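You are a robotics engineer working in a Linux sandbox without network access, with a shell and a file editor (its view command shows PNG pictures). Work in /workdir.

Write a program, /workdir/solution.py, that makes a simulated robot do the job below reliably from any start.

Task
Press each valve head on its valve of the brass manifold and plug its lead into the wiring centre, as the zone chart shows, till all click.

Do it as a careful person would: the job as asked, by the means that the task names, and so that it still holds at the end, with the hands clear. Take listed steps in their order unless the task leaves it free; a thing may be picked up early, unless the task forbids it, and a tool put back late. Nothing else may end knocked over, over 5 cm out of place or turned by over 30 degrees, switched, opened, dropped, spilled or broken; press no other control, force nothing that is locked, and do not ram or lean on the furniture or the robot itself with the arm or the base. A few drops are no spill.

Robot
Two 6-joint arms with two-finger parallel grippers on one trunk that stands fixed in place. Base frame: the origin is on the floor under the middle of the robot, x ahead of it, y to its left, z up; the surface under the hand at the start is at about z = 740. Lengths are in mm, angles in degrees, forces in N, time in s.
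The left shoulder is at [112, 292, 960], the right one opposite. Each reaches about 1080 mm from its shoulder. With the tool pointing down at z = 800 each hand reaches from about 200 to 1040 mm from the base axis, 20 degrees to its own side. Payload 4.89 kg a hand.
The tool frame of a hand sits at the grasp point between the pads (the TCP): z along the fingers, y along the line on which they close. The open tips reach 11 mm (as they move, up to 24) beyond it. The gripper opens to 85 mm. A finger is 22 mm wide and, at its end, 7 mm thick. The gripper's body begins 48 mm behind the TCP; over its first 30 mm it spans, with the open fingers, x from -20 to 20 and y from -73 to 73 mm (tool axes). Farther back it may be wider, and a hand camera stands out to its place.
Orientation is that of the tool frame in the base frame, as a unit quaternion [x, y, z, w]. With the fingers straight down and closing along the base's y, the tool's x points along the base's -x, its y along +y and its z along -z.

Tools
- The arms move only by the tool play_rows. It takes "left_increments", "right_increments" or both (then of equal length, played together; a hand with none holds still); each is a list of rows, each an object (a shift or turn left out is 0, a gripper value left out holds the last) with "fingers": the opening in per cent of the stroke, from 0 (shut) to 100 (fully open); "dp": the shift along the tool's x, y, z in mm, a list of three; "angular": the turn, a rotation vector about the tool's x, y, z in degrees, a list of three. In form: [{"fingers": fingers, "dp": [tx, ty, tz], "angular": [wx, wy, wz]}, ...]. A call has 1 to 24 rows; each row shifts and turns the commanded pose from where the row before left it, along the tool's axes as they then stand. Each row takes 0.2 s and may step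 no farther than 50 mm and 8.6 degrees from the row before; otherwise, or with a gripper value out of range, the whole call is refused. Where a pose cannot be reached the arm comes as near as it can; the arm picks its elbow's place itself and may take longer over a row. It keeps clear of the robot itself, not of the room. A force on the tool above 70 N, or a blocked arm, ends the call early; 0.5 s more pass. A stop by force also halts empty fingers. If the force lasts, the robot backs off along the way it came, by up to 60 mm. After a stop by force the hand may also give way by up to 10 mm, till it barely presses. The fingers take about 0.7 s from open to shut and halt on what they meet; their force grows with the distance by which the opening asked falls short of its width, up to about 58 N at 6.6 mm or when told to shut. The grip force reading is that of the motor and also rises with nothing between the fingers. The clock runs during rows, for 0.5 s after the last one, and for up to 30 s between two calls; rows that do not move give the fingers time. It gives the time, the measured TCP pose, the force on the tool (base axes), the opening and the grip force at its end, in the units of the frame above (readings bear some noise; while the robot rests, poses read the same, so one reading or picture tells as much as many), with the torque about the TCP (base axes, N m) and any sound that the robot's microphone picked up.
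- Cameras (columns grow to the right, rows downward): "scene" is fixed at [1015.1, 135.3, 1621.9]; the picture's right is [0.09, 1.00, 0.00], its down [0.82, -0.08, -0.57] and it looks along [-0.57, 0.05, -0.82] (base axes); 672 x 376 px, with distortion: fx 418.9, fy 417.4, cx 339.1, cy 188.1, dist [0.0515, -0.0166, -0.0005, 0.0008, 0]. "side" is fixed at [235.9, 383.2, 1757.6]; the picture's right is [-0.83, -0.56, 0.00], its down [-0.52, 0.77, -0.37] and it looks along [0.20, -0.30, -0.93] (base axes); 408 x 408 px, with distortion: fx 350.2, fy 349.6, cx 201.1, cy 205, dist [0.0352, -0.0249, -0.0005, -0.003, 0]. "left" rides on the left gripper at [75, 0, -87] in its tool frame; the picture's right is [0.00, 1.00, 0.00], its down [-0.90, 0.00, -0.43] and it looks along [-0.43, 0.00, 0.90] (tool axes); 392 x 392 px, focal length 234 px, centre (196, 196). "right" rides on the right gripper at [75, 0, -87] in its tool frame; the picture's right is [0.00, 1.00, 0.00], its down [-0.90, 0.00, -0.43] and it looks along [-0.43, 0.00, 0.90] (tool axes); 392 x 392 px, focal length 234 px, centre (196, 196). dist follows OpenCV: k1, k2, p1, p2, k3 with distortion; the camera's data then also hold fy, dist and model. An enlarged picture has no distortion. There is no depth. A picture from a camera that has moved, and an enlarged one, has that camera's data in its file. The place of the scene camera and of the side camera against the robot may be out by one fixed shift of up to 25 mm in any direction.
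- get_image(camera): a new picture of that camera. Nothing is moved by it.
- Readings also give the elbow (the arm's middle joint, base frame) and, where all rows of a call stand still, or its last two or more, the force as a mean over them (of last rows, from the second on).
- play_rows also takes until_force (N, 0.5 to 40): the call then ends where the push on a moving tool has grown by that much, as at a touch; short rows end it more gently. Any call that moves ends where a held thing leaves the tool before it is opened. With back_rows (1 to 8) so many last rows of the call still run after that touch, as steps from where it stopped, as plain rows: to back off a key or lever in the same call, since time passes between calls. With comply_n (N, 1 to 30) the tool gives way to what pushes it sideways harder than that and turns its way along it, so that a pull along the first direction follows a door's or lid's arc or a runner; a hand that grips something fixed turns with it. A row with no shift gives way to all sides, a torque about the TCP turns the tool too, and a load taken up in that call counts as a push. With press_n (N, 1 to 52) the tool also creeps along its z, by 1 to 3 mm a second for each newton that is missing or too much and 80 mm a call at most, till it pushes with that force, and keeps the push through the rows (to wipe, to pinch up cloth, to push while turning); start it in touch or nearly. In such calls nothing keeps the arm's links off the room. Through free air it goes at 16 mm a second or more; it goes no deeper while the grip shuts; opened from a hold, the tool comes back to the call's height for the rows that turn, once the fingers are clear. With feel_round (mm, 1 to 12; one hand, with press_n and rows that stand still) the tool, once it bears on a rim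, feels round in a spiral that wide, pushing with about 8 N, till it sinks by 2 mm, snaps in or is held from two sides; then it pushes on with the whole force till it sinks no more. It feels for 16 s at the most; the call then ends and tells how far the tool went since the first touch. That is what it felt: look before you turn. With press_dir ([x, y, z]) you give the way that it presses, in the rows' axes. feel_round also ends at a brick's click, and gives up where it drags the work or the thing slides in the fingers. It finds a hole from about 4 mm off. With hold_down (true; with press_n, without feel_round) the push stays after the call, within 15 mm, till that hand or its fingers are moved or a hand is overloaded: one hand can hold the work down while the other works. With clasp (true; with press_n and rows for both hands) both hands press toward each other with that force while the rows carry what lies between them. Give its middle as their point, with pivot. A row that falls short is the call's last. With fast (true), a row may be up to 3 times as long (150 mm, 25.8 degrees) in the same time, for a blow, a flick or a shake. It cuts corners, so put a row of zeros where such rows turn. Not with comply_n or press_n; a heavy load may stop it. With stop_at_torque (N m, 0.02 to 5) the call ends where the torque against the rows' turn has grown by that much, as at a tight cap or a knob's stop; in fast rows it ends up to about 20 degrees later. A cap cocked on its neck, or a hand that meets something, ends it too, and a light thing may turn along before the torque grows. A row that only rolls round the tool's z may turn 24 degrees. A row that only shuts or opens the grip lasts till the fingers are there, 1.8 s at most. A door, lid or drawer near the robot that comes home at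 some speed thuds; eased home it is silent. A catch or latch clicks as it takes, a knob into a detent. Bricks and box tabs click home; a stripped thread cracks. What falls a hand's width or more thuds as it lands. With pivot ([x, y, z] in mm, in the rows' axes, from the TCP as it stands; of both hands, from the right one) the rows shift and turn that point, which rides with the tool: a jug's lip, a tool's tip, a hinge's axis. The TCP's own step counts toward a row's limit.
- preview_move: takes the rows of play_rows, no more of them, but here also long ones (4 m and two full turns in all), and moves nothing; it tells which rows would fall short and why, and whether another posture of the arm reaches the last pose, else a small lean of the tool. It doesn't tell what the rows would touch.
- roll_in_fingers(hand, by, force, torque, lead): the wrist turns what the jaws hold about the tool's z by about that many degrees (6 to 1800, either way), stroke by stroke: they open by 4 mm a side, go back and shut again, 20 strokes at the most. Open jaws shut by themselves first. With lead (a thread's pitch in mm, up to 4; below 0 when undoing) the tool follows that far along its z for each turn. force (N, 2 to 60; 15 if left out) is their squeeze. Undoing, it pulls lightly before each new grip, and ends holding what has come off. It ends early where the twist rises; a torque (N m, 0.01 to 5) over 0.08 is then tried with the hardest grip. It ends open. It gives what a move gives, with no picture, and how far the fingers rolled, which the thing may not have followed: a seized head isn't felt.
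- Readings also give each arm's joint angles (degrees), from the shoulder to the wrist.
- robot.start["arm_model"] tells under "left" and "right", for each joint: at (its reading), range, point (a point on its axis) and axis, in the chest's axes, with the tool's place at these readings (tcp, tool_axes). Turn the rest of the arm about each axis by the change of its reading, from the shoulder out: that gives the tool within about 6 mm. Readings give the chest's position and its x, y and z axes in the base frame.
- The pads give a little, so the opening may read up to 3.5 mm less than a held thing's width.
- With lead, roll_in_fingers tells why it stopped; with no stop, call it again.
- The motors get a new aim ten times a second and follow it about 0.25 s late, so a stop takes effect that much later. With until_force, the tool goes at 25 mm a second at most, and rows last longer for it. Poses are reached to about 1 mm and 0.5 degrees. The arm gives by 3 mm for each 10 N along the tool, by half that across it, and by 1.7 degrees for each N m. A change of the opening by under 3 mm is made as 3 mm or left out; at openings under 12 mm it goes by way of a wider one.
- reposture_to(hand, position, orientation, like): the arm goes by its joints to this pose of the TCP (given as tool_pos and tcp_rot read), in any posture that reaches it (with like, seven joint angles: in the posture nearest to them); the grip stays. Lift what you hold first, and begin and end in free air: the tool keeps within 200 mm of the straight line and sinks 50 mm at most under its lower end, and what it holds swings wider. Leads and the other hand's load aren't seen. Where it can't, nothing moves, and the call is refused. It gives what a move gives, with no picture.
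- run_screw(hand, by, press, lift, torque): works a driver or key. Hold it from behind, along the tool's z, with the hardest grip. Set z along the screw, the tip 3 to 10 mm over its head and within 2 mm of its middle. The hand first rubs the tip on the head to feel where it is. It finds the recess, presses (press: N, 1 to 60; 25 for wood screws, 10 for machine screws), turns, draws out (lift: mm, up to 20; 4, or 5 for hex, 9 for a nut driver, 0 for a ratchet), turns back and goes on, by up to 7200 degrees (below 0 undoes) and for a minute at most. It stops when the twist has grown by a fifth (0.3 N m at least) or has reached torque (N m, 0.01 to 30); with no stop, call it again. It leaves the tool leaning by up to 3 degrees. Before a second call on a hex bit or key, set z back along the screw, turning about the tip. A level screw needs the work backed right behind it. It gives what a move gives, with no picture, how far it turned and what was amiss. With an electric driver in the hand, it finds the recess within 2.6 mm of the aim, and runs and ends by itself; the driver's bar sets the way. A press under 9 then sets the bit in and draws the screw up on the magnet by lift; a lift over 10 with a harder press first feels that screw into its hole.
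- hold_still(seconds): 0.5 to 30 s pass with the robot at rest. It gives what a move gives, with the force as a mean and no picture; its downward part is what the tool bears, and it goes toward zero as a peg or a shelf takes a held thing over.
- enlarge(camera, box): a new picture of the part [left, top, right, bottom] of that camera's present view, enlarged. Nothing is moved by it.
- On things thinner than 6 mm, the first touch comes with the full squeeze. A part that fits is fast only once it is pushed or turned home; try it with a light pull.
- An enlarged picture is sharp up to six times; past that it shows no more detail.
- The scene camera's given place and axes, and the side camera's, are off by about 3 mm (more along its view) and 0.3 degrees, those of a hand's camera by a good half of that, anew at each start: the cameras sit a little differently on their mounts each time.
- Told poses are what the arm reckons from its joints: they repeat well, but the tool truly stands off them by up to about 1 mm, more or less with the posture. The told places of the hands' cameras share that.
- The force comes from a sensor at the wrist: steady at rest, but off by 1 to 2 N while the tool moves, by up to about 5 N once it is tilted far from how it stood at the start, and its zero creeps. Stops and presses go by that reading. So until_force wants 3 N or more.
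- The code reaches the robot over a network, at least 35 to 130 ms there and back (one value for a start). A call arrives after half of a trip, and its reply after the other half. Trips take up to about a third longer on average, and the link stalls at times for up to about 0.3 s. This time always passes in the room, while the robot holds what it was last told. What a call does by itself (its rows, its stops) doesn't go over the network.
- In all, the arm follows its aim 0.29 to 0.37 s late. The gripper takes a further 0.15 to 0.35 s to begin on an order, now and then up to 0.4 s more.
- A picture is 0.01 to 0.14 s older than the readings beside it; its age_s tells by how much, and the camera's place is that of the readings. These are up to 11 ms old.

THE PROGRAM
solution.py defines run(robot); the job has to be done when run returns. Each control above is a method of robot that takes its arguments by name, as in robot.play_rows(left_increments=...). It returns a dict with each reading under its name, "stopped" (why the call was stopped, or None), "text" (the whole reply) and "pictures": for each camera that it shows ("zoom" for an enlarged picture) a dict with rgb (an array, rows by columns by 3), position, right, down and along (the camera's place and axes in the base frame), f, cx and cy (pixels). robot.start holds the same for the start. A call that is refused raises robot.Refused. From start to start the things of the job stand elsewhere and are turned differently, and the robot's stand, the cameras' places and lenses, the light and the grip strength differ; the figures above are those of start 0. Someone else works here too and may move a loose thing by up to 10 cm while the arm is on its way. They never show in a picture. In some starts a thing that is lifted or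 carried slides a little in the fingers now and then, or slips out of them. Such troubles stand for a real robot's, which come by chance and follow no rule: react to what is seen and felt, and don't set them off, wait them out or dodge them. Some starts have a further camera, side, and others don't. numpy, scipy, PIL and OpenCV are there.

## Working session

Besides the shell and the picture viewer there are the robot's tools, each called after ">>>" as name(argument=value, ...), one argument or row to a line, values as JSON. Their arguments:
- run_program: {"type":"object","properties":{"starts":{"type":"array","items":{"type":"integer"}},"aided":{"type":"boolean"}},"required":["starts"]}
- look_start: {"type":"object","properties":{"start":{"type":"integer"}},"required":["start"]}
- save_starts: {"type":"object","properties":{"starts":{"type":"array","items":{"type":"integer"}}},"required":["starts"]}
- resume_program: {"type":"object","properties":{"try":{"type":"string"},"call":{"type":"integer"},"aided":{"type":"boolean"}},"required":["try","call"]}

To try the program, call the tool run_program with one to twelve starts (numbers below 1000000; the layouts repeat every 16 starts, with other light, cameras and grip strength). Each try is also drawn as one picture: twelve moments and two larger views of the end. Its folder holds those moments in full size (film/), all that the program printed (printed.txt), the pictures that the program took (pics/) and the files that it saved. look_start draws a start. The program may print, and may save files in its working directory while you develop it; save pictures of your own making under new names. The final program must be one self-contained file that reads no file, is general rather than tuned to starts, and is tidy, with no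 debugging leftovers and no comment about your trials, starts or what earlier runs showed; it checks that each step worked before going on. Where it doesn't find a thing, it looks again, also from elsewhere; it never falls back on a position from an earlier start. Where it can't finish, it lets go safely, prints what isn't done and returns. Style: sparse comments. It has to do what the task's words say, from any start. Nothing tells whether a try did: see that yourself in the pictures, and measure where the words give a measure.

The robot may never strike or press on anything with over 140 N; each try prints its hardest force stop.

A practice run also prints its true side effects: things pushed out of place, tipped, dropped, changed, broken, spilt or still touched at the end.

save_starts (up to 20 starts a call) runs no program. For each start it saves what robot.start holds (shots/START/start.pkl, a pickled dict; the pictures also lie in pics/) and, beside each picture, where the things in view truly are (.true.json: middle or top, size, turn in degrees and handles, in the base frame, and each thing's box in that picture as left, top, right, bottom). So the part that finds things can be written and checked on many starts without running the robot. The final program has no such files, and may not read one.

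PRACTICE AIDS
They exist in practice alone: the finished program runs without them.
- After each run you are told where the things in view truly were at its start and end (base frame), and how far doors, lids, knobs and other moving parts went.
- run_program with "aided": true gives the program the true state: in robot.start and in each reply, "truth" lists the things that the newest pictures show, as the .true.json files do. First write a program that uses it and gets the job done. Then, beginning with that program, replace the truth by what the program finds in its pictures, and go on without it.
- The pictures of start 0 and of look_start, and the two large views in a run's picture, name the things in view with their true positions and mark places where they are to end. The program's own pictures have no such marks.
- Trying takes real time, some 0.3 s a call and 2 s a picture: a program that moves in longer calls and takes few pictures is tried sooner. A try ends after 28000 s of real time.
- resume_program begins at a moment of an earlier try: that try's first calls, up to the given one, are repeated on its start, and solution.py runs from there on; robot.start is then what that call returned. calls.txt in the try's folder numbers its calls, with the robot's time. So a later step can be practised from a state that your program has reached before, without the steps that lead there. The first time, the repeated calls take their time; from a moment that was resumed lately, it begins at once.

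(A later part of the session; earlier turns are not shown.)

```bash
cd /workdir; cat src/a_core.py src/b_vision.py
```

```text
"""Presses the valve heads onto the manifold and plugs their leads into the wiring centre, as the chart shows."""
import itertools
from collections import Counter, namedtuple

import cv2
import numpy as np
from scipy.optimize import least_squares
from scipy.sparse.csgraph import dijkstra
from scipy.spatial import cKDTree
from scipy.spatial.transform import Rotation

X, Y, Z = np.eye(3)
TABLE = 740.0
COLOURS = ('green', 'red', 'blue', 'yellow')

HEAD_RADIUS, HEAD_LENGTH, CAP_RADIUS, CAP_LENGTH, STUB_LEVEL = 21.3, 52.0, 18.1, 14.0, -18.0
PLUG_WIDTH, PLUG_LENGTH, PIN_LENGTH, LEAD_WIDTH, LEAD_LENGTH = 16.0, 28.0, 10.0, 4.4, 530.0
VALVE_RADIUS, VALVE_PITCH, VALVE_TOP, VALVE_SEAT = 15.0, 62.0, TABLE + 97, TABLE + 90
SOCKET_PITCH, SOCKET_HEIGHT, BOX_TOP, BOARD_TOP = 50.0, TABLE + 44.4, TABLE + 80, TABLE + 18

STROKE = 85.0
CAMERA_PLACE = np.array([75.0, 0.0, -87.0])
CAMERA_AXES = np.array([[0.0, -0.9026, -0.4305], [1.0, 0.0, 0.0], [0.0, -0.4305, 0.9026]])
TRAVEL_HEIGHT = TABLE + 195
HOVER, RELEASE = 60.0, 16.0
SEARCH_HALF = 230, 500
VIEWPOINTS = (0, 0, 0), (40, 45, 30), (-30, -45, 10), (70, 0, 70)


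class Setback(Exception):
    """A step did not work and has to be planned afresh."""


class Snag(Setback):
    """A lead holds back what is carried."""


# ---------------------------------------------------------------- geometry

def unit(v):
    v = np.asarray(v, float)
    return v / np.linalg.norm(v, axis=-1, keepdims=True)


def cross(a, b):
    return np.array([a[1] * b[2] - a[2] * b[1], a[2] * b[0] - a[0] * b[2], a[0] * b[1] - a[1] * b[0]])


def frame(z, x):
    z = unit(z)
    x = unit(x - z * (x @ z))
    return np.column_stack([x, cross(z, x), z])


def turn(axis, degrees):
    return Rotation.from_rotvec(unit(axis) * degrees, degrees=True).as_matrix()


def heading(degrees):
    return np.array([np.cos(np.radians(degrees)), np.sin(np.radians(degrees)), 0.0])


def bearing(v):
    return np.degrees(np.arctan2(v[1], v[0]))


def wrap(degrees):
    return (degrees + 180.0) % 360.0 - 180.0


def angle_about(axis, a, b):
    return np.degrees(np.arctan2(axis @ cross(a, b), a @ b))


def angle_between(R0, R1):
    return np.degrees(np.arccos(np.clip((np.trace(R0.T @ R1) - 1) / 2, -1, 1)))


def ramp(value, low, high):
    return np.clip((value - low) / (high - low), 0, 1)


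def at_height(p, z):
    return np.array([p[0], p[1], z])


def tool_axes(yaw=0.0, lean=0.0):
    """Fingers down and leaning toward the heading yaw, with the camera behind them."""
    return turn(Z, yaw) @ turn(Y, -lean) @ np.diag([-1.0, 1.0, -1.0])


def looking_at(target, back, up, aside=0.0, yaw=0.0, lean=0.0):
    """The tool pose that puts the hand camera back from a target and above it."""
    R = tool_axes(yaw, lean)
    return target + turn(Z, yaw) @ [-back, aside, up] - R @ CAMERA_PLACE, R


def within(pose, thing_pose):
    """A thing's pose in the frame of a tool."""
    return pose[1].T @ (thing_pose[0] - pose[0]), pose[1].T @ thing_pose[1]


def holding(hold, thing_pose):
    """The tool pose that brings a thing, held so, to a pose."""
    R = thing_pose[1] @ hold[1].T
    return thing_pose[0] - R @ hold[0], R


def box_corners(low, high):
    return np.array(list(itertools.product(*zip(low, high))), float)


def obstacle(points, along=X, rounding=0.0):
    """An upright block about some points: its middle, axes, half sizes, corner radius and top."""
    axes = turn(Z, bearing(along))[:2, :2]
    flat = points[:, :2] @ axes
    low, high = flat.min(axis=0), flat.max(axis=0)
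    return axes @ (low + high) / 2, axes, (high - low) / 2, rounding * (high - low).min() / 2, points[:, 2].max()


def clearance(points, radii, obstacles):
    """For each set of spheres, the least gap to the obstacles."""
    least = np.full(len(points), np.inf)
    for middle, axes, half, rounding, top in obstacles:
        x, y = np.moveaxis(np.abs((points[..., :2] - middle) @ axes) - (half - rounding), -1, 0)
        flat = np.hypot(np.maximum(x, 0), np.maximum(y, 0)) + np.minimum(np.maximum(x, y), 0) - rounding
        over = points[..., 2] - top
        gaps = np.hypot(np.maximum(flat, 0), np.maximum(over, 0)) + np.minimum(np.maximum(flat, over), 0)
        least = np.minimum(least, (gaps - radii).min(axis=1))
    return least


# ---------------------------------------------------------------- arms

class Chain:
    """Closed-form inverse kinematics of an arm, in the posture that it starts in."""

    def __init__(self, model, chest, axes):
        used = [i for i, axis in enumerate(model['axis']) if np.any(axis)]
        points = chest + np.array(model['point'])[used] @ axes
        spins = np.array(model['axis'])[used] @ axes
        tcp, R = chest + model['tcp'] @ axes, (model['tool_axes'] @ axes).T
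        side, offsets = spins[1], (points - points[0]) @ spins[1]
        flat = points - np.outer(offsets, side)
        self.base = flat[1]
        self.upper, self.fore = np.linalg.norm(flat[2] - flat[1]), np.linalg.norm(flat[3] - flat[2])
        self.fore_offset, self.wrist_offset = offsets[3], (tcp - points[0]) @ side
        self.hand = (tcp - points[4]) @ R[:, 2]
        self.wrist = np.linalg.norm(tcp - self.hand * R[:, 2] - points[4])
        self.limits = np.array(model['range'])[used]
        angles, spin_axes, _ = self._solve(tcp, R)
        self.signs = np.sign(np.sum(spins * spin_axes, axis=1))
        self.zero = np.array(model['at'])[used] - self.signs * angles

    def _solve(self, p, R):
        z = R[:, 2]
        centre = p - self.hand * z
        reach = np.hypot(*(centre - self.base)[:2])
        if reach < abs(self.wrist_offset) + 40:
            return None
        swing = bearing(centre - self.base) - np.degrees(np.arcsin(self.wrist_offset / reach))
        ahead, side = heading(swing), heading(swing + 90)
        link = unit(cross(z, side))
        knuckle = centre - self.wrist * link
        out, up = (knuckle - self.base) @ ahead, knuckle[2] - self.base[2]
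        span = np.hypot(out, up)
        cosine = (span ** 2 + self.upper ** 2 - self.fore ** 2) / (2 * span * self.upper)
        if abs(cosine) >= 1:
            return None
        rise = np.arctan2(up, out) + np.arccos(cosine)
        upper = ahead * np.cos(rise) + Z * np.sin(rise)
        fore = unit(ahead * out + Z * up - self.upper * upper)
        angles = np.array([swing, angle_about(side, Z, upper), angle_about(side, upper, fore),
                           angle_about(side, fore, link), angle_about(link, side, z), angle_about(z, link, R[:, 0])])
        elbow = self.base + self.upper * upper + self.fore_offset * side
        return angles, np.array([Z, side, side, side, link, z]), (elbow, elbow + self.fore * fore, knuckle, centre)

    def joints(self, p, R):
        """Joint angles and the places of elbow and wrist joints, or None out of reach."""
        solved = self._solve(p, R)
        if solved is None:
            return None
        middle = self.limits.mean(axis=1)
        return middle + wrap(self.zero + self.signs * solved[0] - middle), solved[2]

    def slack(self, q):
        """Degrees left to the nearest joint stop, straight elbow or straight wrist."""
        return min((q - self.limits[:, 0]).min(), (self.limits[:, 1] - q).min(), q[2] - 18, 70 - abs(q[4] - 90))

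    def route(self, start, goal, step=45.0, swing=7.5):
        """Poses along a straight line, with the wrist rolling the way that its stops allow."""
        (p0, R0), (p1, R1) = start, goal
        ends = [self.joints(*start), self.joints(*goal)]
        if ends[0] is None or ends[1] is None:
            return None
        roll0, roll1 = ends[0][0][5], ends[1][0][5]
        count = max(1, int(np.ceil(max(np.linalg.norm(p1 - p0) / step, angle_between(R0, R1) / swing))))
        while True:
            poses = [start]
            for share in np.arange(1, count) / count:
                p = p0 + share * (p1 - p0)
                R = frame(R0[:, 2] + share * (R1[:, 2] - R0[:, 2]), poses[-1][1][:, 0])
                solved = self.joints(p, R)
                if solved is None:
                    return None
                poses.append((p, R @ turn(Z, self.signs[5] * (roll0 + share * (roll1 - roll0) - solved[0][5]))))
            poses.append(goal)
            widest = max(angle_between(a[1], b[1]) for a, b in zip(poses, poses[1:]))
            if widest <= swing + 0.5:
                return poses[1:]
            if count > 150:
                return None
            count = int(count * min(widest / swing, 3)) + 1


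class Arm:
    def __init__(self, link, side):
        self.link, self.side = link, side
        self.rest = np.array([370.0, 660.0 if side == 'left' else -660.0, TABLE + 340])
        start = link.robot.start
        self.chain = Chain(start['arm_model'][side], np.array(start['chest position']), np.array(start['chest axes']))
        self.aim = self.pose
        self.camera_fix = np.zeros(6)
        self.white = np.ones(3)

    def read(self, name):
        return np.array(self.link.state[f'{self.side}_{name}'], float)

    @property
    def pose(self):
        return self.read('tool_pos'), Rotation.from_quat(self.read('tcp_rot')).as_matrix()

    @property
    def width(self):
        return float(self.read('gripper_width'))

    @property
    def force(self):
        return self.read('contact_force')

    def play(self, rows, **options):
        return self.link.play(**{self.side + '_increments': rows}, **options)

    def rows(self, poses):
        return [{'dp': (R0.T @ (p1 - p0)).tolist(), 'angular': Rotation.from_matrix(R0.T @ R1).as_rotvec(degrees=True).tolist()}
                for (p0, R0), (p1, R1) in itertools.pairwise([self.aim, *poses])]

    def follow(self, poses, opening=None, loaded=False, **options):
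        """Runs through the poses; returns why the arm was stopped, or None."""
        for first in range(0, len(poses), 24):
            leg = poses[first:first + 24]
            rows = self.rows(leg)
            if opening is not None:
                rows[0]['fingers'] = 100 * min(opening / STROKE, 1.0)
            reply = self.play(rows, **options)
            stopped = reply['stopped'] or ('out of reach' if 'out of reach' in reply['text'] else None)
            self.aim = self.pose if stopped else leg[-1]
            if stopped:
                return stopped
        if not loaded:
            # Rows add to the robot's own aim, which is not reported, so the copy here is drawn toward the reading.
            (p0, R0), (p1, R1) = self.aim, self.pose
            share = 0.35 if np.linalg.norm(p1 - p0) < 2 and angle_between(R0, R1) < 1 else 1.0
            drift = Rotation.from_matrix(R0.T @ R1).as_rotvec()
            self.aim = p0 + share * (p1 - p0), R0 @ Rotation.from_rotvec(share * drift).as_matrix()
        return None

    def path(self, goals, step=45.0, swing=7.5):
        poses = [self.aim]
        for goal in goals:
            leg = self.chain.route(poses[-1], goal, step, swing)
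            if leg is None:
                raise Setback('a pose is out of reach')
            poses += leg
        return poses

    def can_pass(self, goals):
        """Asks the robot whether the arm would get through some poses."""
        try:
            poses = self.path(goals, 200, 45)[1:]
            reply = self.link.robot.preview_move(**{self.side + '_increments': self.rows(poses[:24])})
        except (Setback, self.link.robot.Refused):
            return False
        return 'fall short' not in reply['text']

    def move(self, *goals, step=45.0, swing=7.5, **options):
        """Goes through the goals in straight lines; where the arm cannot go on, it comes back."""
        poses = self.path(goals, step, swing)
        stopped = self.follow(poses[1:], **options)
        if stopped == 'out of reach':
            p, R = self.aim
            last = np.argmin([np.linalg.norm(q - p) + 5 * angle_between(R, S) for q, S in poses])
            self.follow(self.path(poses[max(last - 1, 0)::-1])[1:])
            raise Setback('the arm fell short')
        return stopped

    def shift(self, offset, **options):
        return self.move((self.aim[0] + offset, self.aim[1]), **options)

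    def reach(self, *goals, **options):
        """A move through free air that has to arrive."""
        for _ in range(3):
            if self.move(*goals, **options):
                raise Setback('the arm was stopped on its way')
            p, R = self.pose
            miss = np.linalg.norm(p - goals[-1][0])
            if miss < 2 and angle_between(R, goals[-1][1]) < 1.2:
                return
            if miss > 25:
                break
            goals = goals[-1:]
        raise Setback('the arm fell short')

    def overhead(self, p, R):
        """The goals that lead to a pose by way of a height that clears all that is on the bench."""
        p0, R0 = self.aim
        goals = [(at_height(p0, TRAVEL_HEIGHT), R0)] if p0[2] < TRAVEL_HEIGHT - 1 else []
        above = at_height(p, max(p[2], TRAVEL_HEIGHT)), R
        direct = self.chain.route(goals[0] if goals else self.aim, above)
        if direct is None or min(self.chain.slack(self.chain.joints(*pose)[0]) for pose in direct) < 2:
            goals.append((np.array([430, (p0[1] + p[1]) / 2, TRAVEL_HEIGHT + 70]), tool_axes()))
        return goals + ([above] if p[2] < TRAVEL_HEIGHT - 1 else []) + [(p, R)]

    def travel(self, p, R, **options):
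        try:
            self.reach(*self.overhead(p, R), **options)
        except Setback:
            self.escape()
            self.reach(*self.overhead(p, R), **options)

    def escape(self):
        """Finds a way up to where the arm has room all round."""
        p, R = self.aim
        free = np.array([480, self.rest[1] / 4, TRAVEL_HEIGHT + 90]), tool_axes()
        for offset in (Z * 0, X * 40, X * 80, Y * self.rest[1] / 10, -R[:, 2] * 50, -X * 50):
            goals = [(p + offset, R), (at_height(p + offset, max(p[2], TRAVEL_HEIGHT)), R), free]
            if self.can_pass(goals):
                return self.move(*goals, step=25, until_force=25)

    @property
    def parked(self):
        return bool(np.linalg.norm(self.pose[0] - self.rest) < 20)

    def withdraw(self):
        """Backs the hand out and up, giving way to any lead that has caught on it."""
        p, R = self.aim
        clear, rest = p - R[:, 2] * HOVER, self.force
        for goal in (clear, at_height(clear, max(clear[2], TRAVEL_HEIGHT))):
            for _ in range(3):
                if not self.move((goal, R), step=20, until_force=7):
                    break
                pull = (self.force - rest) * [1, 1, 0]
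                if np.linalg.norm(pull) > 2.5:
                    self.shift(unit(pull) * 25, step=10, until_force=7)
                    goal = goal + unit(pull) * 25

    def park(self):
        if not self.parked:
            self.travel(self.rest, tool_axes())

    def grip(self, opening):
        self.play([{'fingers': 100 * min(opening / STROKE, 1.0)}])

    def look(self, target=None, span=None):
< truncated lines 365-472 >
...       cv2.fillConvexPoly(mask, cv2.convexHull(np.round(pixels * 8).astype(np.int32)), 1, shift=3)
        return mask.astype(np.float32)

    @property
    def shades(self):
        if self._shades is None:
            clipped = ramp(self.rgb.min(axis=2, keepdims=True), 0.8, 0.95)
            gain = (1 - clipped) / self.arm.white.astype(np.float32) + clipped
            rgb = cv2.GaussianBlur(self.rgb * gain, (0, 0), 0.6)
            hue, saturation, value = cv2.split(cv2.cvtColor(rgb, cv2.COLOR_RGB2HSV))
            lit = ramp(value, 0.07, 0.14)

            def tint(middle, width, least):
                return ramp(abs(wrap(hue - middle)), width * 1.4, width) * ramp(saturation, least, least + 0.12) * lit

            # Gloss makes yellow nearly as pale as the wood, but leaves it much stronger in green over blue.
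            amber = rgb[..., 1] - rgb[..., 2]
            wood = max(np.median(np.append(amber[(abs(hue - 35) < 5) & (saturation > 0.15)], 0)), 0.07)
            glossy = tint(56, 14, 0.2) * ramp(amber / wood, 2.0, 2.6)
            self._shades = {'green': tint(135, 35, 0.22), 'red': tint(352, 18, 0.32), 'blue': tint(222, 22, 0.27),
                            'yellow': np.maximum(tint(50, 11, 0.48), glossy), 'wood': tint(35, 12, 0.1), 'value': value,
                            'white': ramp(saturation, 0.24, 0.14) * ramp(value, 0.16, 0.28)}
        return self._shades


def level_grid(middle, half_x, half_y, step, z):
    xs, ys = np.meshgrid(np.arange(-half_x, half_x, step), np.arange(-half_y, half_y, step), indexing='ij')
    return np.stack([middle[0] + xs, middle[1] + ys, np.full(xs.shape, z)], axis=-1)


def white_point(views):
    """The colour cast of a camera, from the white and grey things that it shows."""
    pixels = np.vstack([cv2.blur(view.rgb, (3, 3))[view.clear > 0] for view in views])
    pixels = pixels[(pixels.max(axis=1) < 0.97) & (pixels.min(axis=1) > 0.4)]
    tints = pixels / pixels.mean(axis=1, keepdims=True)
    white = np.ones(3)
    for width in (0.15, 0.09, 0.06):
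        near = np.abs(tints - white).max(axis=1) < width
        if near.sum() > 200:
            white = np.median(tints[near], axis=0)
    return white


def calibrate(views, middle):
    """The shift and turn of a hand camera on its mount that makes the bench's grain agree between its views."""
    grid = level_grid(middle, 150, 170, 1.0, TABLE)
    maps, valid = [], []
    for view in views:
        grey = view.sample(view.rgb.mean(axis=2), grid)
        detail = cv2.GaussianBlur(grey, (0, 0), 1.2) - cv2.GaussianBlur(grey, (0, 0), 5)
        spread = np.sqrt(cv2.GaussianBlur(detail ** 2, (0, 0), 10)) + 0.003
        maps.append(np.clip(128 + 40 * detail / spread, 0, 255).astype(np.uint8))
        bare = view.clear * (sum(view.shades[colour] for colour in COLOURS) < 0.3)
        valid.append(cv2.erode((view.sample(bare, grid) > 0.99).astype(np.uint8), np.ones((25, 25), np.uint8)))
    pairs = []
    for i, j in itertools.combinations(range(len(views)), 2):
        corners = cv2.goodFeaturesToTrack(maps[i], 120, 0.05, 10, mask=valid[i] & valid[j], blockSize=9)
        if corners is None:
            continue
        moved, found, error = cv2.calcOpticalFlowPyrLK(maps[i], maps[j], corners, None, winSize=(23, 23), maxLevel=1)
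        good = (found[:, 0] > 0) & (error[:, 0] < 20) & (np.linalg.norm(moved - corners, axis=2)[:, 0] < 10)
        spots = [grid[0, 0] + np.column_stack([c[good, 0, ::-1], np.zeros(good.sum())]) for c in (corners, moved)]
        pairs.append((views[i], views[i].project(spots[0]), views[j], views[j].project(spots[1])))
    if sum(len(pair[1]) for pair in pairs) < 25:
        return np.zeros(6)

    def misfit(fix):
        for view in views:
            view.adjust(fix)
        gaps = [(a.on_level(pa, TABLE) - b.on_level(pb, TABLE))[:, :2].ravel() for a, pa, b, pb in pairs]
        gaps = np.concatenate(gaps)
        return np.concatenate([np.arcsinh(gaps / 0.3) * 0.5, fix / np.array([2, 2, 3, 0.12, 0.12, 0.12])])

    fix = least_squares(misfit, np.zeros(6), loss='soft_l1').x
    misfit(fix)
    return fix


# ---------------------------------------------------------------- shapes

def patches(label, points, normals, area, weight=1.0):
    points = np.reshape(points, (-1, 3))
    return [(label, points, np.broadcast_to(normals, points.shape), np.full(len(points), area * weight))]


def spread(low, high, step):
    count = max(1, int(round(abs(high - low) / step)))
    return low + (np.arange(count) + 0.5) * (high - low) / count, abs(high - low) / count


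def lathe(label, start, end, step, weight=1.0):
    """Patches of the surface swept by the line from start to end, each a (radius, z), about the z axis."""
    (r0, z0), (r1, z1) = start, end
    length = np.hypot(r1 - r0, z1 - z0)
    found = []
    for share in spread(0, 1, step / length)[0]:
        radius = r0 + share * (r1 - r0)
        angles, arc = spread(0, 2 * np.pi, min(step / radius, 1.0))
        out = np.column_stack([np.cos(angles), np.sin(angles), 0 * angles])
        found += patches(label, out * radius + Z * (z0 + share * (z1 - z0)), (out * (z1 - z0) + Z * (r0 - r1)) / length,
                         arc * radius * spread(0, length, step)[1], weight)
    return found


def block(label, low, high, step, weight=1.0):
    found = []
    for axis, side in itertools.product(range(3), (-1, 1)):
        spans = [spread(a, b, step) for a, b in zip(low, high)]
        spans[axis] = np.array([high[axis] if side > 0 else low[axis]]), 1.0
        points = np.array(list(itertools.product(*(span[0] for span in spans))))
        found += patches(label, points, side * np.eye(3)[axis], np.prod([span[1] for span in spans]), weight)
    return found


def band(label, half_x, half_y, width, z, step, weight=1.0, middle=0.0):
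    """A flat frame about a rectangle."""
    points = level_grid((middle + step / 2, step / 2), half_x + width, half_y + width, step, z).reshape(-1, 3)
    outside = (abs(points[:, 0] - middle) > half_x) | (abs(points[:, 1]) > half_y)
    return patches(label, points[outside], Z, step ** 2, weight)


def moved(parts, offset):
    return [(label, points + offset, normals, areas) for label, points, normals, areas in parts]


class Shape:
    """A convex thing as patches of surface; a label says what colour a patch has, 'own' being the thing's."""

    def __init__(self, step, *parts):
        self.step, self.groups = step, {}
        found = sum(parts, [])
        for label in dict.fromkeys(part[0] for part in found):
            self.groups[label] = [np.concatenate([part[k] for part in found if part[0] == label]).astype(np.float32)
                                  for k in (1, 2, 3)]


def head_shape(step):
    low, high, radius = -HEAD_LENGTH / 2, HEAD_LENGTH / 2, HEAD_RADIUS
    seam = high - CAP_LENGTH
    return Shape(step, lathe('white', (0, low), (radius, low), step, 0.3),
                 lathe('white', (radius, low), (radius, seam), step, 0.5),
                 lathe('own', (radius, seam), (radius, high - 6), step),
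                 lathe('own', (radius, high - 6), (radius - 4, high), step),
                 lathe('own', (radius - 4, high), (0, high), step))


def plug_shape(step):
    half, end = PLUG_WIDTH / 2 - 0.3, PLUG_LENGTH / 2 - 0.3
    return Shape(step, block('own', (-half, -half, -end), (half, half, end), step),
                 lathe('own', (2.2, -end - 23), (2.2, -end - 11), step, 0.7),
                 lathe('white', (3, -end - 10), (4.5, -end - 3), step, 0.5),
                 lathe('white', (2.5, end + 3), (2.5, end + PIN_LENGTH), step, 0.3))


SHAPES = {'head': (head_shape(6.0), head_shape(2.5)), 'plug': (plug_shape(4.0), plug_shape(1.6))}


class Fit:
    def climb(self, p, R, shifts, spins, stride, finest):
        """Improves a pose along the given directions and about the given axes; strides are in mm."""
        moves = np.array([[*s, 0, 0, 0] for s in shifts] + [[0, 0, 0, *s] for s in spins], float)
        mixes = [m for m in itertools.product((0, 1, -1), repeat=len(moves)) if np.count_nonzero(m) <= 2]
        moves = np.array(mixes) @ moves
        for _ in range(80):
            places = p + stride * moves[:, :3]
            turns = Rotation.from_rotvec(stride * moves[:, 3:]).as_matrix() @ R
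            scores = self.rate(places, turns)
            best = int(np.argmax(scores))
            p, R = places[best], turns[best]
            if best == 0:
                stride /= 2
                if stride < finest:
                    break
        return p, R, scores[best]


class Evidence(Fit):
    """Rates poses of a shape by the area, in mm2, over which some views agree with it rather than disagree."""

    def __init__(self, views, shape, colour=None, near=None, claimed=()):
        """claimed lists (colour, corners) of other things: that colour counts for nothing where they are."""
        self.shape, self.views, self.near, self.maps, self.known = shape, views, near, [], []
        for view in views:
            shades = view.shades
            known = view.clear
            if colour:
                others = np.minimum(1, sum(shades[c] for c in COLOURS if c != colour))
                fringe = cv2.dilate(others, np.ones((2 * round(view.f / 234) + 1,) * 2))
                known = known * np.maximum(1 - fringe, shades[colour])
            distance = np.linalg.norm(view.place - near) if near is not None else view.place[2] - TABLE
            maps = {}
            for label in shape.groups:
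                name = label.removeprefix('not ').replace('own', str(colour))
                agrees = 1 - 2 * shades[name] if label.startswith('not ') else 2 * shades[name] - 1
                agrees = np.minimum(agrees, 1 - view.outline([corners for c, corners in claimed if c == name]))
                maps[label] = cv2.GaussianBlur((agrees * known).astype(np.float32), (0, 0),
                                               max(0.4 * shape.step * view.f / distance, 0.5))
            self.maps.append(maps)
            self.known.append(dict.fromkeys(maps, known.astype(np.float32)))

    def tally(self, places, turns, images, labels=None):
        """For a batch of poses, the sum of the images over the shape's visible area, and that area."""
        score, most = np.zeros(len(places)), np.zeros(len(places))
        for view, maps in zip(self.views, images):
            eyes = np.einsum('nij,ni->nj', turns, view.place - places).astype(np.float32)
            to_camera = (turns.transpose(0, 2, 1) @ view.axes).astype(np.float32)
            origins = ((places - view.place) @ view.axes).astype(np.float32)
            for label in labels or maps:
                points, normals, areas = self.shape.groups[label]
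                local = points @ to_camera + origins[:, None]
                depth = np.maximum(local[..., 2:], 5)
                pixels = (view.centre + view.f * local[..., :2] / depth).astype(np.float32)
                scale = depth.mean(axis=1) if self.near is None else (self.near - view.place) @ view.axes[:, 2]
                seen = np.maximum(eyes @ normals.T - np.sum(points * normals, axis=1), 0) * areas
                seen *= scale ** 2 / depth[..., 0] ** 3
                score += np.sum(seen * cv2.remap(maps[label], pixels, None, cv2.INTER_LINEAR), axis=1)
                most += seen.sum(axis=1)
        return score / len(self.views), most / len(self.views)

    def rate(self, places, turns):
        return np.concatenate([self.tally(places[k:k + 1500], turns[k:k + 1500], self.maps)[0]
                               for k in range(0, len(places), 1500)])

    def match(self, p, R, labels=None):
        """From -1 to 1, how well the part of the shape that is in sight agrees."""
        score, most = self.tally(p[None], R[None], self.maps, labels)
        in_sight = self.tally(p[None], R[None], self.known, labels)[0]
        return float(score[0] / max(in_sight[0], 0.5 * most[0] / len(self.views), 1e-6))


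def rim(radius, z, *slopes):
    """A round edge, as points, tangents and the normals of its two faces; a slope is a normal's (outward, z)."""
    out = np.array([heading(angle) for angle in spread(0, 360, 110 / radius)[0]])
    return out * radius + Z * z, np.cross(Z, out), *(out * outward + Z * up for outward, up in slopes)


def ridge(start, end, *normals):
    points = start + np.outer(spread(0, 1, 1.5 / np.linalg.norm(end - start))[0], end - start)
    return points, *(np.broadcast_to(vector, points.shape) for vector in (unit(end - start), *normals))


def plug_edges():
    half, axes = np.array([PLUG_WIDTH, PLUG_WIDTH, PLUG_LENGTH]) / 2 - 0.4, np.eye(3)
    edges, end = [], PLUG_LENGTH / 2
    for k, first, second in itertools.product(range(3), (-1, 1), (-1, 1)):
        a, b = first * axes[k - 1], second * axes[k - 2]
        edges.append(ridge((a + b - 0.85 * axes[k]) * half, (a + b + 0.85 * axes[k]) * half, a, b))
    for side in (-Y, Y):
        edges.append(ridge(4.4 * side - Z * end, 3 * side - Z * (end + 10), -Z, X))
        edges.append(ridge(2.5 * side + Z * end, 2.5 * side + Z * (end + PIN_LENGTH - 1), Z, Z))
    return edges + [rim(4.4, -end, (1, -1), (1, -1)), rim(3, -end - 10, (1, -1), (1, 0))]


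EDGES = {'plug': plug_edges(),
         'head': [rim(HEAD_RADIUS - 0.3, -HEAD_LENGTH / 2, (1, 0), (0, -1)), rim(CAP_RADIUS, HEAD_LENGTH / 2, (1, 0.3), (0, 1)),
                  rim(HEAD_RADIUS, HEAD_LENGTH / 2 - CAP_LENGTH, (1, 0), (1, 0.15))]}


class Edges(Fit):
    """Rates poses of a thing, from 0 to 1, by the contrast that a picture shows along its edges."""

    def __init__(self, view, kind, blur):
        self.view, self.edges = view, [np.concatenate(part).astype(np.float32) for part in zip(*EDGES[kind])]
        rgb = cv2.GaussianBlur(view.rgb, (0, 0), blur) + 0.02
        total = rgb.sum(axis=2, keepdims=True)
        features = np.dstack([9 * rgb / total, np.log(total)])
        du, dv = (cv2.Sobel(features, -1, *order, scale=blur / 8) for order in ((1, 0), (0, 1)))
        self.map = np.dstack([(du * du).sum(axis=2), 2 * (du * dv).sum(axis=2), (dv * dv).sum(axis=2), view.clear])

    def rate(self, places, turns):
        view, (points, tangents, *normals) = self.view, self.edges
        eyes = np.einsum('nij,ni->nj', turns, view.place - places)
        facing = np.max([eyes @ n.T - np.sum(points * n, axis=1) for n in normals], axis=0) > 0
        spots = places[:, None] + points @ turns.transpose(0, 2, 1)
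        pixels = view.project(spots)
        dv, du = np.moveaxis((view.project(spots + tangents @ turns.transpose(0, 2, 1)) - pixels) * [1, -1], -1, 0)
        uu, uv, vv, clear = np.moveaxis(cv2.remap(self.map, pixels.astype(np.float32), None, cv2.INTER_LINEAR), -1, 0)
        length = np.hypot(du, dv) + 1e-6
        contrast = np.sqrt(np.maximum(uu * du * du + uv * du * dv + vv * dv * dv, 0)) / length
        weights = length * facing * clear
        return np.sum(weights * contrast / (contrast + 0.1), axis=1) / (weights.sum(axis=1) + 20)
```

```bash
cd /workdir; sed -n 360,420p src/a_core.py; sed -n 1,60p src/b_vision.py
```

```text
    def grip(self, opening):
        self.play([{'fingers': 100 * min(opening / STROKE, 1.0)}])

    def look(self, target=None, span=None):
        """A picture from the hand camera: the whole view, or span mm of it about the target."""
        robot = self.link.robot
        if span is None:
            return View(robot.get_image(camera=self.side)['pictures'][self.side], self)
        p, R = self.pose
        x, y, depth = (R @ CAMERA_AXES).T @ (target - p - R @ CAMERA_PLACE)
        half = float(np.clip(117 * span / depth, 33, 196))
        u, v = np.clip(196 + 234 * np.array([x, y]) / depth, half, 392 - half)
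        box = [int(round(edge)) for edge in (u - half, v - half, u + half, v + half)]
        return View(robot.enlarge(camera=self.side, box=box)['pictures']['zoom'], self)

    def peer(self, target, *viewpoint, span=None, **options):
        self.travel(*looking_at(target, *viewpoint, **options), opening=STROKE)
        self.play([{}])
        return self.look(target, span)


class Link:
    """The robot with its arms, its latest readings and the sounds heard so far."""

    def __init__(self, robot):
        self.robot, self.state, self.sounds = robot, robot.start, []
        self.left, self.right = self.arms = Arm(self, 'left'), Arm(self, 'right')

    def use(self, arm):
        """One arm works at a time, with the other one parked."""
        self.other(arm).park()
        return arm

    def other(self, arm):
        return self.right if arm is self.left else self.left

    def on_side(self, spot):
        return self.left if spot[1] > 0 else self.right

    def scan(self, spots, *viewpoint, **options):
        """Looks at each spot with the arm on its side, beginning with the arm that is out."""
        sweep = sorted(spots, key=lambda spot: spot[1], reverse=self.right.parked)
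        return [self.use(self.on_side(spot)).peer(spot, *viewpoint, **options) for spot in sweep]

    def heard(self, since, *words):
        return any(word in sound for sound in self.sounds[since:] for word in words)

    def play(self, **arguments):
        try:
            self.state = self.robot.play_rows(**arguments)
        except self.robot.Refused as refusal:
            raise Setback(f'a move was refused ({refusal})') from refusal
        if self.state.get('heard'):
            self.sounds.append(str(self.state['heard']))
        return self.state

# ---------------------------------------------------------------- pictures

def finger_reach(opening):
    return 24.5 - 13.0 * (min(opening, STROKE) / STROKE) ** 2.8


def gripper_parts(opening):
    """Corners of the convex parts of the gripper that its own camera sees, in the tool frame."""
    tip, half = finger_reach(opening), opening / 2
    parts = [box_corners((-20, -45, -85), (20, 45, -47))]
    for side in (-1, 1):
        parts.append(box_corners((-12, side * (half - 0.5), tip - 42), (12, side * (half + 14), tip + 1)))
        parts.append(np.vstack([box_corners((-20, side * half, tip - 60), (20, side * (half + 35), tip - 36)),
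                                box_corners((-20, side * 5, -85), (20, side * 75, -70))]))
    return parts


class View:
    """A hand camera's picture, with how well each pixel suits each colour."""

    def __init__(self, picture, arm):
        self.picture, self.arm = picture, arm
        self.rgb = np.asarray(picture['rgb'], np.float32) / 255
        self.f, self.centre = picture['f'], np.array([picture['cx'], picture['cy']]) - 0.5
        self.tool, self.opening = arm.pose, arm.width
        self.adjust(arm.camera_fix)
        self.clear = 1 - self.outline([self.tool[0] + part @ self.tool[1].T for part in gripper_parts(self.opening)])
        self._shades = None

    def adjust(self, fix):
        axes = np.column_stack([self.picture[name] for name in ('right', 'down', 'along')])
        self.place = self.picture['position'] + axes @ fix[:3]
        self.axes = axes @ Rotation.from_rotvec(fix[3:], degrees=True).as_matrix()

    def project(self, points):
        local = (points - self.place) @ self.axes
        return self.centre + self.f * local[..., :2] / np.maximum(local[..., 2:], 5)

    def rays(self, pixels):
        flat = (np.asarray(pixels, float) - self.centre) / self.f
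        return np.concatenate([flat, np.ones_like(flat[..., :1])], axis=-1) @ self.axes.T

    def on_level(self, pixels, z):
        rays = self.rays(pixels)
        return self.place + rays * (z - self.place[2]) / np.minimum(rays[..., 2:], -1e-3)

    def sample(self, image, points, outside=0.0):
        pixels = self.project(points).astype(np.float32)
        return cv2.remap(image, pixels, None, cv2.INTER_LINEAR, borderValue=(outside,) * 3)

    def outline(self, parts):
        """The pixels that convex parts, each given by its corners, cover."""
        mask = np.zeros(self.rgb.shape[:2], np.uint8)
        for corners in parts:
            pixels = np.clip(self.project(corners), -2000, 2000)
            cv2.fillConvexPoly(mask, cv2.convexHull(np.round(pixels * 8).astype(np.int32)), 1, shift=3)
        return mask.astype(np.float32)

    @property
    def shades(self):
```

```bash
cd /workdir; cat src/f_job.py
```

```text
# ---------------------------------------------------------------- handling

class Errand:
    """Carries out one plan: grasps the thing, carries it, and fits it or sets it down."""

    def __init__(self, plan, planner, claimed, failures):
        self.plan, self.planner, self.claimed, self.failures = plan, planner, claimed, failures
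        self.arm, self.thing, self.hold, self.view = plan.arm, plan.thing, None, None

    def run(self):
        if self.plan.purpose == 'tow':
            return self.tow()
        try:
            self.pick()
            if self.plan.purpose == 'fit':
                self.fit()
            else:
                self.set_down(self.plan.goal)
        except Exception:
            self.back_out()
            raise

    def look(self, p):
        self.arm.play([{}])
        self.view = self.arm.look(p, 120 if self.thing.kind == 'head' else 85)
        return self.view

    def check_place(self):
        thing, view = self.thing, self.look(self.thing.p)
        sight = np.linspace(view.place, thing.p + unit(view.place - thing.p) * 30, 20)
        if clearance(sight[None], 8, self.planner.bench.obstacles)[0] < 0:
            return
        p, R = thing.p, thing.R
        for shape, stride in zip(SHAPES[thing.kind], (3, 1)):
            evidence = Evidence([view], shape, thing.colour, thing.p, self.claimed)
            p, R, _ = evidence.climb(p, R, [X, Y], [Z / 25], stride, stride / 8)
        aside = np.linalg.norm(cross(p - thing.p, unit(p - view.place)))
        elsewhere = aside > 4 or np.linalg.norm(p - thing.p) > 12 or R[:, 2] @ thing.axis < 0.95
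        if evidence.match(thing.p, thing.R) < (evidence.match(p, R) - 0.1 if elsewhere else -1) or evidence.match(p, R) < 0:
            raise Setback(f'the {thing.name} is no longer where it was')

    def pick(self):
        arm, thing, (p, R) = self.arm, self.thing, self.plan.grasp
        arm.travel(p - R[:, 2] * HOVER, R, opening=self.plan.opening)
        self.check_place()
        arm.move((p, R), step=5, until_force=6)
        if np.linalg.norm(arm.pose[0] - p) > 2.5:
            raise Setback(f'something is in the way of the {thing.name}')
        arm.grip(0)
        if not self.gripping():
            raise Setback(f'the fingers did not close cleanly on the {thing.name}')
        self.hold = within(arm.pose, (thing.p, thing.R))[0] * [1, 0, 1], R.T @ thing.R

    def tow(self):
        arm, (p, R) = self.arm, self.plan.grasp
        arm.travel(p + Z * HOVER, R, opening=self.plan.opening)
        try:
            if arm.move((p + Z * 5, R), step=10, until_force=6):
                raise Setback(f'something is in the way of the {self.thing.colour} lead')
            if arm.move((p - Z * 4, R), step=2, until_force=3):
                arm.move((arm.pose[0] + Z * 0.5, R))
            arm.grip(0)
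            if self.planner.hanging:
                arm.move(self.planner.hoist(p, R), step=20, until_force=10)
            way = self.planner.way(arm, (Z * finger_reach(0), np.eye(3)), 0, self.plan.goal, 0)
            arm.move(*way, step=20, until_force=10)
        finally:
            self.let_go()

    def gripping(self):
        return abs(self.arm.width - self.plan.width + 0.3) < 2.2

    def sight_hold(self, p, R):
        """The shift and the turn about the line of the fingers that a picture shows the held thing to have made."""
        kind, view, pivot = self.thing.kind, self.look(p), self.arm.pose[1][:, 1]
        ray = unit(p - view.place)
        shifts, spins = [cross(pivot, ray), pivot / 2], [pivot / 14]
        if kind == 'head':
            shifts.append(2 * ray)
        elif self.plan.width == PLUG_WIDTH:
            R = frame(R[:, 2], cross(pivot, R[:, 2]))
        coloured = Evidence([view], SHAPES[kind][0], self.thing.colour, p, self.claimed)
        fits = [(p, R), coloured.climb(p, R, shifts, spins, 4, 0.5)]
        for blur, stride in ((3.0, 1.0), (1.3, 0.4)):
            edges = Edges(view, kind, blur)
            fits = [edges.climb(*fit[:2], shifts, spins, stride, 0.1) for fit in fits]
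        seen, turned, contrast = fits[1] if fits[1][2] > fits[0][2] + 0.02 else fits[0]
        if coloured.match(seen, turned, ['own']) < -0.3:
            contrast = 0.0
        return seen - p - pivot * ((seen - p) @ pivot), angle_about(pivot, R[:, 2], turned[:, 2]), contrast

    def check_hold(self):
        """Looks whether the thing has slid in the fingers, and takes that into account."""
        if not self.gripping():
            raise Setback(f'the {self.thing.name} slipped')
        place, axes = self.arm.pose
        p, R = place + axes @ self.hold[0], axes @ self.hold[1]
        shift, angle, contrast = self.sight_hold(p, R)
        if contrast < 0.5:
            return
        if np.linalg.norm(shift) > 2 or abs(angle) > 4.5:
            self.hold = within(self.arm.pose, (p + shift, turn(axes[:, 1], angle) @ R))
        if self.thing.kind == 'plug' and self.plan.purpose == 'fit' and (np.linalg.norm(shift) > 5 or abs(angle) > 25):
            raise Setback(f'the {self.thing.name} has slid too far in the fingers')

    def pose_for(self, thing_pose, offset):
        p, R = holding(self.hold, thing_pose)
        return p + offset, R

    def carry(self, goal, height=40):
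        arm = self.arm
        for pose in self.planner.way(arm, self.hold, self.plan.width, goal, height):
            if np.linalg.norm(pose[0] - arm.aim[0]) > 1 or angle_between(pose[1], arm.aim[1]) > 1:
                # The force reading drifts as the tool tilts, so only a level carry can be guarded closely.
                self.draw(pose, 11 if pose[1][:, 2] @ arm.aim[1][:, 2] > 0.9 else 18)
        if np.linalg.norm(arm.pose[0] - goal[0]) > 5:
            raise Setback('the arm fell short')

    def draw(self, pose, guard):
        if self.arm.move(pose, step=20, until_force=guard):
            raise Snag(f'the {self.thing.name} is held back') if self.gripping() else Setback(f'the {self.thing.name} slipped')

    def has_room(self, thing_pose):
        return np.isfinite(self.planner.hand_costs([self.pose_for(thing_pose, 0)], self.plan.width, least=-1)[0])

    def set_down(self, thing_pose):
        self.carry(self.pose_for(thing_pose, Z * 30), (40, 120, 40, 190)[self.failures % 4])
        planned = self.hold
        self.check_hold()
        if not self.has_room(thing_pose):
            self.hold = planned
        self.arm.reach(self.pose_for(thing_pose, Z * 30))
        self.arm.move(self.pose_for(thing_pose, -Z * 5), step=3, until_force=4)
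        self.let_go()

    def let_go(self):
        arm, self.hold = self.arm, None
        arm.grip(max(arm.width, self.plan.width) + RELEASE)
        arm.withdraw()

    def socket_crossed(self):
        """Whether the last picture shows another lead between the held plug and its socket."""
        socket, axes = self.planner.bench.sockets[self.thing.colour], self.planner.bench.box[1]
        face = socket + np.mgrid[0:1, -8:9, -14:7].reshape(3, -1).T @ axes.T
        foreign = sum(self.view.shades[colour] for colour in COLOURS if colour != self.thing.colour)
        return self.view.sample(foreign * self.view.clear, face[None]).mean() > 0.07

    def fit(self):
        # A head is lifted till its lead hangs clear below it, and a plug passes over the other leads.
        arm, home = self.arm, self.plan.goal
        if self.thing.kind == 'head':
            way, travel = -Z, VALVE_TOP - VALVE_SEAT
            height = 40 if self.planner.tethered else (240, 150, 330, 240)[self.failures % 4]
            staging, most = Z * (travel + 14) - self.planner.bench.manifold[1][:, 0] * 90, 55
        else:
            way, travel = home[1][:, 2], PIN_LENGTH
            height = (120, 120, 40, 190)[self.failures % 4]
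            staging, most = -way * (travel + 22), (38 if self.failures < 3 else 55)
        if self.planner.seated:
            if self.failures < 2:
                self.press(self.pose_for(home, 0)[0], way, 40)
                return self.ease_off(way)
            arm.shift(-way * (travel + 18), step=3)
        self.carry(self.pose_for(home, staging), height)
        for feeling in (False, True, True):
            self.check_hold()
            if self.thing.kind == 'plug' and self.failures < 3 and self.socket_crossed():
                raise Setback(f'a lead lies between the {self.thing.name} and its socket')
            if not self.has_room(home):
                raise Setback(f'the {self.thing.name} has slid too far in the fingers')
            self.draw(self.pose_for(home, -way * (travel + 14)), 11)
            for gap in (7, 3.5):
                arm.move(self.pose_for(home, -way * (travel + gap)), step=3, until_force=6)
            if (feeling and self.feel(way)) or self.press(self.pose_for(home, 0)[0], way, most):
                return self.ease_off(way)
            arm.move((arm.pose[0] - way * (travel + 14), arm.aim[1]), step=8)
        raise Setback(f'the {self.thing.name} does not go home')

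    def feel(self, way):
        """Feels round for the opening; true if the thing clicked in."""
        arm, heard = self.arm, len(self.arm.link.sounds)
        arm.play([{}] * 3, press_n=35, feel_round=7, press_dir=(arm.pose[1].T @ way).tolist())
        arm.aim = arm.pose
        return arm.link.heard(heard, 'snap', 'click')

    def press(self, home, way, most):
        """Pushes on in small steps till the thing sits firm or bears on the rim; true if it has clicked."""
        arm = self.arm
        heard, rest, touch = len(arm.link.sounds), arm.force, None
        for _ in range(30):
            push, short = (rest - arm.force) @ way, (home - arm.pose[0]) @ way
            clicked = arm.link.heard(heard, 'snap', 'click')
            if push > (20 if clicked else most) or short < -7 or not self.gripping():
                break
            if touch is None and push > 5:
                touch = push, short
            if push > 20 and short > 4 and touch[1] - short < 0.06 * (push - touch[0]):
                break
            arm.shift(way * 1.8, loaded=True)
        return arm.link.heard(heard, 'snap', 'click')

    def ease_off(self, way):
        p, R = self.arm.pose
        self.arm.move((p + way * 1.5, R), loaded=True)
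        self.let_go()

    def back_out(self):
        """After a setback, leaves the thing on the bench and the hand above it."""
        arm = self.arm
        if self.hold is not None and arm.width > self.plan.width - 6:
            p, R = self.plan.grasp
            if self.planner.seated:
                p = p - X * 110 - Z * (self.thing.hull()[:, 2].min() - TABLE)
            try:
                self.carry((p + Z * 30, R))
            except Setback:
                pass
            arm.move((at_height(arm.aim[0], p[2] - 6), arm.aim[1]), step=5, until_force=5)
        self.let_go()


class Job:
    def __init__(self, link):
        self.link, self.bench = link, Bench(link)
        self.things, self.leads, self.covered, self.fitted = {}, {}, {}, set()
        self.rounds, self.failures, self.snags = Counter(), Counter(), Counter()
        self.tried, self.missed, self.inspected = [], [], 0

    def claims(self, without=None):
        return self.bench.claims + sum((thing.claims() for key, thing in self.things.items() if key != without), [])

    def find(self, views, key, middle, half, near=None):
        claimed = self.claims(key)
        thing = find_thing(views, *key, middle, half, claimed, near)
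        if thing is None and key[0] == 'head':
            return find_upturned(views, *key, middle, half, claimed, near)
        return thing

    def survey(self, back=0, aside=0, up=0):
        """Finds the things that are not fitted yet."""
        middle = self.bench.middle
        views = self.link.scan([middle + Y * (y + aside) for y in (330, 110, -110, -330)], 20 + back, 440 + up, lean=-10)
        self.things = {key: self.things[key] for key in self.fitted}
        searches = [('head', find_thing), ('head', find_upturned), ('plug', find_thing)]
        for (kind, search), colour in itertools.product(searches, COLOURS):
            if (kind, colour) not in self.things:
                thing = search(views, kind, colour, middle, SEARCH_HALF, self.claims())
                if thing is not None and not self.disproved(thing):
                    self.things[kind, colour], self.covered[kind, colour] = thing, cover(views, thing)
        self.leads = leads_from_above(views, middle, self.claims())
        guesses = {key: self.lead_end(key) for key in self.pending() if key not in self.things}
        self.things.update({key: thing for key, thing in guesses.items() if thing is not None})

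    def disproved(self, thing):
        """Whether closer looks have lately found nothing where a survey shows this thing."""
        misses = sum(missed.name == thing.name and np.linalg.norm(missed.p - thing.p) < 30 for missed in self.missed)
        return misses >= (1 if thing.match < 0.55 else 2)

    def planner(self, key):
        others = [thing for other, thing in self.things.items() if other != key]
        return Planner(self.bench, self.things[key], others, self.leads, self.tried)

    def lead_end(self, key):
        """Where the lead of a thing that is not to be seen ends or leaves the bench, or None."""
        points = self.leads[key[1]]
        points = points[points[:, 0] < self.bench.spots[:, 0].max()]
        partner = self.things.get(('plug' if key[0] == 'head' else 'head', key[1]))
        if partner is None or len(points) < 20:
            return None
        along = along_lead(points, at_height(partner.p, TABLE))
        at_edge = (abs(points[:, 0] - self.bench.edge) < 8) & (self.rounds[key] % 3 < 2)
        return Thing(*key, points[np.argmax(np.where(along < 900, along, 0) + 900 * at_edge * (at_edge.sum() > 3))] + Z * 5, np.eye(3), match=0.0)

    def study(self, key, arm):
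        """Looks at a thing from close by; gives an errand that this arm can do with it, or None."""
        near, guessed = self.things[key].p, not self.things[key].match
        viewpoints = self.planner(key).viewpoints(arm, self.failures[key])
        if not viewpoints:
            return None
        awkward, close, wide = guessed or self.failures[key], [], []
        for viewpoint in viewpoints:
            close.append(self.link.use(arm).peer(near, *viewpoint, span=190))
            wide.append(arm.look() if awkward else close[-1])
        thing = self.find(close, key, near, (70, 70), near)
        if thing is None and not guessed:
            self.missed.append(self.things[key])
            raise Setback(f'the {self.things[key].name} is not where it was')
        self.things[key] = thing or Thing(*key, near, np.eye(3), match=0.0)
        planner, leads = self.planner(key), leads_about(wide, near, 180 if awkward else 90, self.claims())
        plan = next(filter(planner.feasible, planner.plans([arm], leads)[:12]), None)
        return plan and Errand(plan, planner, self.claims(key), self.failures[key])

    def install(self, key):
        for step in range(4):
            plans = self.planner(key).plans(self.link.arms, {})
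            varied = step == 0 and self.failures[key] % 3 == 2
            wanted = plans[0].arm if plans and not varied else self.link.on_side(self.things[key].p)
            errand = self.study(key, wanted) or self.study(key, self.link.other(wanted))
            if errand is None:
                raise Setback(f'there is no room to grasp the {self.things[key].name}')
            self.tried.append(errand.plan)
            errand.run()
            self.missed.clear()
            if errand.plan.purpose == 'tow':
                return
            self.things[key] = Thing(*key, *errand.plan.goal)
            if errand.plan.purpose == 'fit':
                return self.fitted.add(key)
        raise Setback(f'the {self.things[key].name} does not come to rest as it should')

    def pending(self):
        """What is to be done next. The heads go first, since a lead that is fast at both ends traps what lies under it."""
        for kind in ('head', 'plug'):
            keys = [(kind, colour) for colour in COLOURS if (kind, colour) not in self.fitted and self.rounds[kind, colour] < 24]
            if keys:
                break
        return keys

    def turn_of(self, key):
        """What could fall goes first. Near sockets go before far ones, but a lead that will be taut comes last."""
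        thing, bench, span = self.things[key], self.bench, self.bench.span(key[1])
        if thing.kind == 'head':
            order = span / 2 - 600 * ramp(thing.p[0] - bench.edge, 75, 45)
        else:
            order = 2 * np.linalg.norm(bench.sockets[thing.colour] - bench.manifold[0]) + 12 * max(span - 410, 0)
            order -= 400 * bool(thing.match) * ramp(thing.p[0] - bench.edge, 50, 25)
        return order + 800 * self.covered.get(key, 0) + 25 * (self.failures[key] + self.rounds[key]) + 300 * (not thing.match)

    def inspect(self):
        """Looks at all that was fitted, and takes off the list what is not in its place."""
        self.inspected = len(self.link.sounds)
        for kind, arm, outward, play in (('plug', self.link.right, -1, 2.0), ('head', self.link.left, 1, 3.0)):
            keys = [key for key in self.fitted if key[0] == kind]
            if keys:
                middle = np.mean([self.things[key].p for key in keys], axis=0)
                views = [self.link.use(arm).peer(middle, 140, 230, aside, lean=8, span=300) for aside in (-50, 50)]
                for key in keys:
                    thing = self.things[key]
                    evidence = Evidence(views, SHAPES[kind][1], key[1], thing.p, self.claims(key))
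                    seen = evidence.climb(thing.p, thing.R, [thing.axis], [], 2, 0.2)[0]
                    if (seen - thing.p) @ thing.axis * outward > play or evidence.match(seen, thing.R, ['own']) < 0.15:
                        self.fitted.remove(key)
                        self.failures[key] += 1

    def work(self):
        while True:
            try:
                if not self.pending() or self.link.heard(self.inspected, 'pop'):
                    self.inspect()
                    if not self.pending():
                        return
                self.survey(*VIEWPOINTS[self.failures.total() % len(VIEWPOINTS)])
                key = min((key for key in self.pending() if key in self.things), key=self.turn_of, default=None)
            except Exception as setback:
                print('Looking again:', setback)
                key = None
            if key is None:
                if not self.pending():
                    return
                self.rounds.update(self.pending())
                self.failures.update(self.pending())
                continue
            try:
                self.rounds[key] += 1
                self.install(key)
            except Exception as setback:
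                self.note(key, setback)

    def note(self, key, setback):
        """Counts a failure. If a plug's lead keeps running out, its head comes off again so that the lead can hang free."""
        print('Trying again:', setback)
        self.failures[key] += 1
        if isinstance(setback, Snag) and key[0] == 'plug':
            self.snags[key] += 1
            if self.snags[key] % 3 == 0:
                self.fitted.discard(('head', key[1]))
                self.failures['head', key[1]] = 2


def run(robot):
    link, left_to_do = Link(robot), 'all of it'
    try:
        job = Job(link)
        job.work()
        left_to_do = ', '.join(f'the {colour} {kind}' for kind in ('head', 'plug') for colour in COLOURS
                               if (kind, colour) not in job.fitted)
    except Exception as setback:
        print('Giving up:', setback)
    for arm in link.arms:
        try:
            arm.park()
        except Setback:
            print(f'The {arm.side} arm could not be parked.')
    print(f'Not done: {left_to_do}.' if left_to_do else 'All heads and plugs have clicked home.')
```

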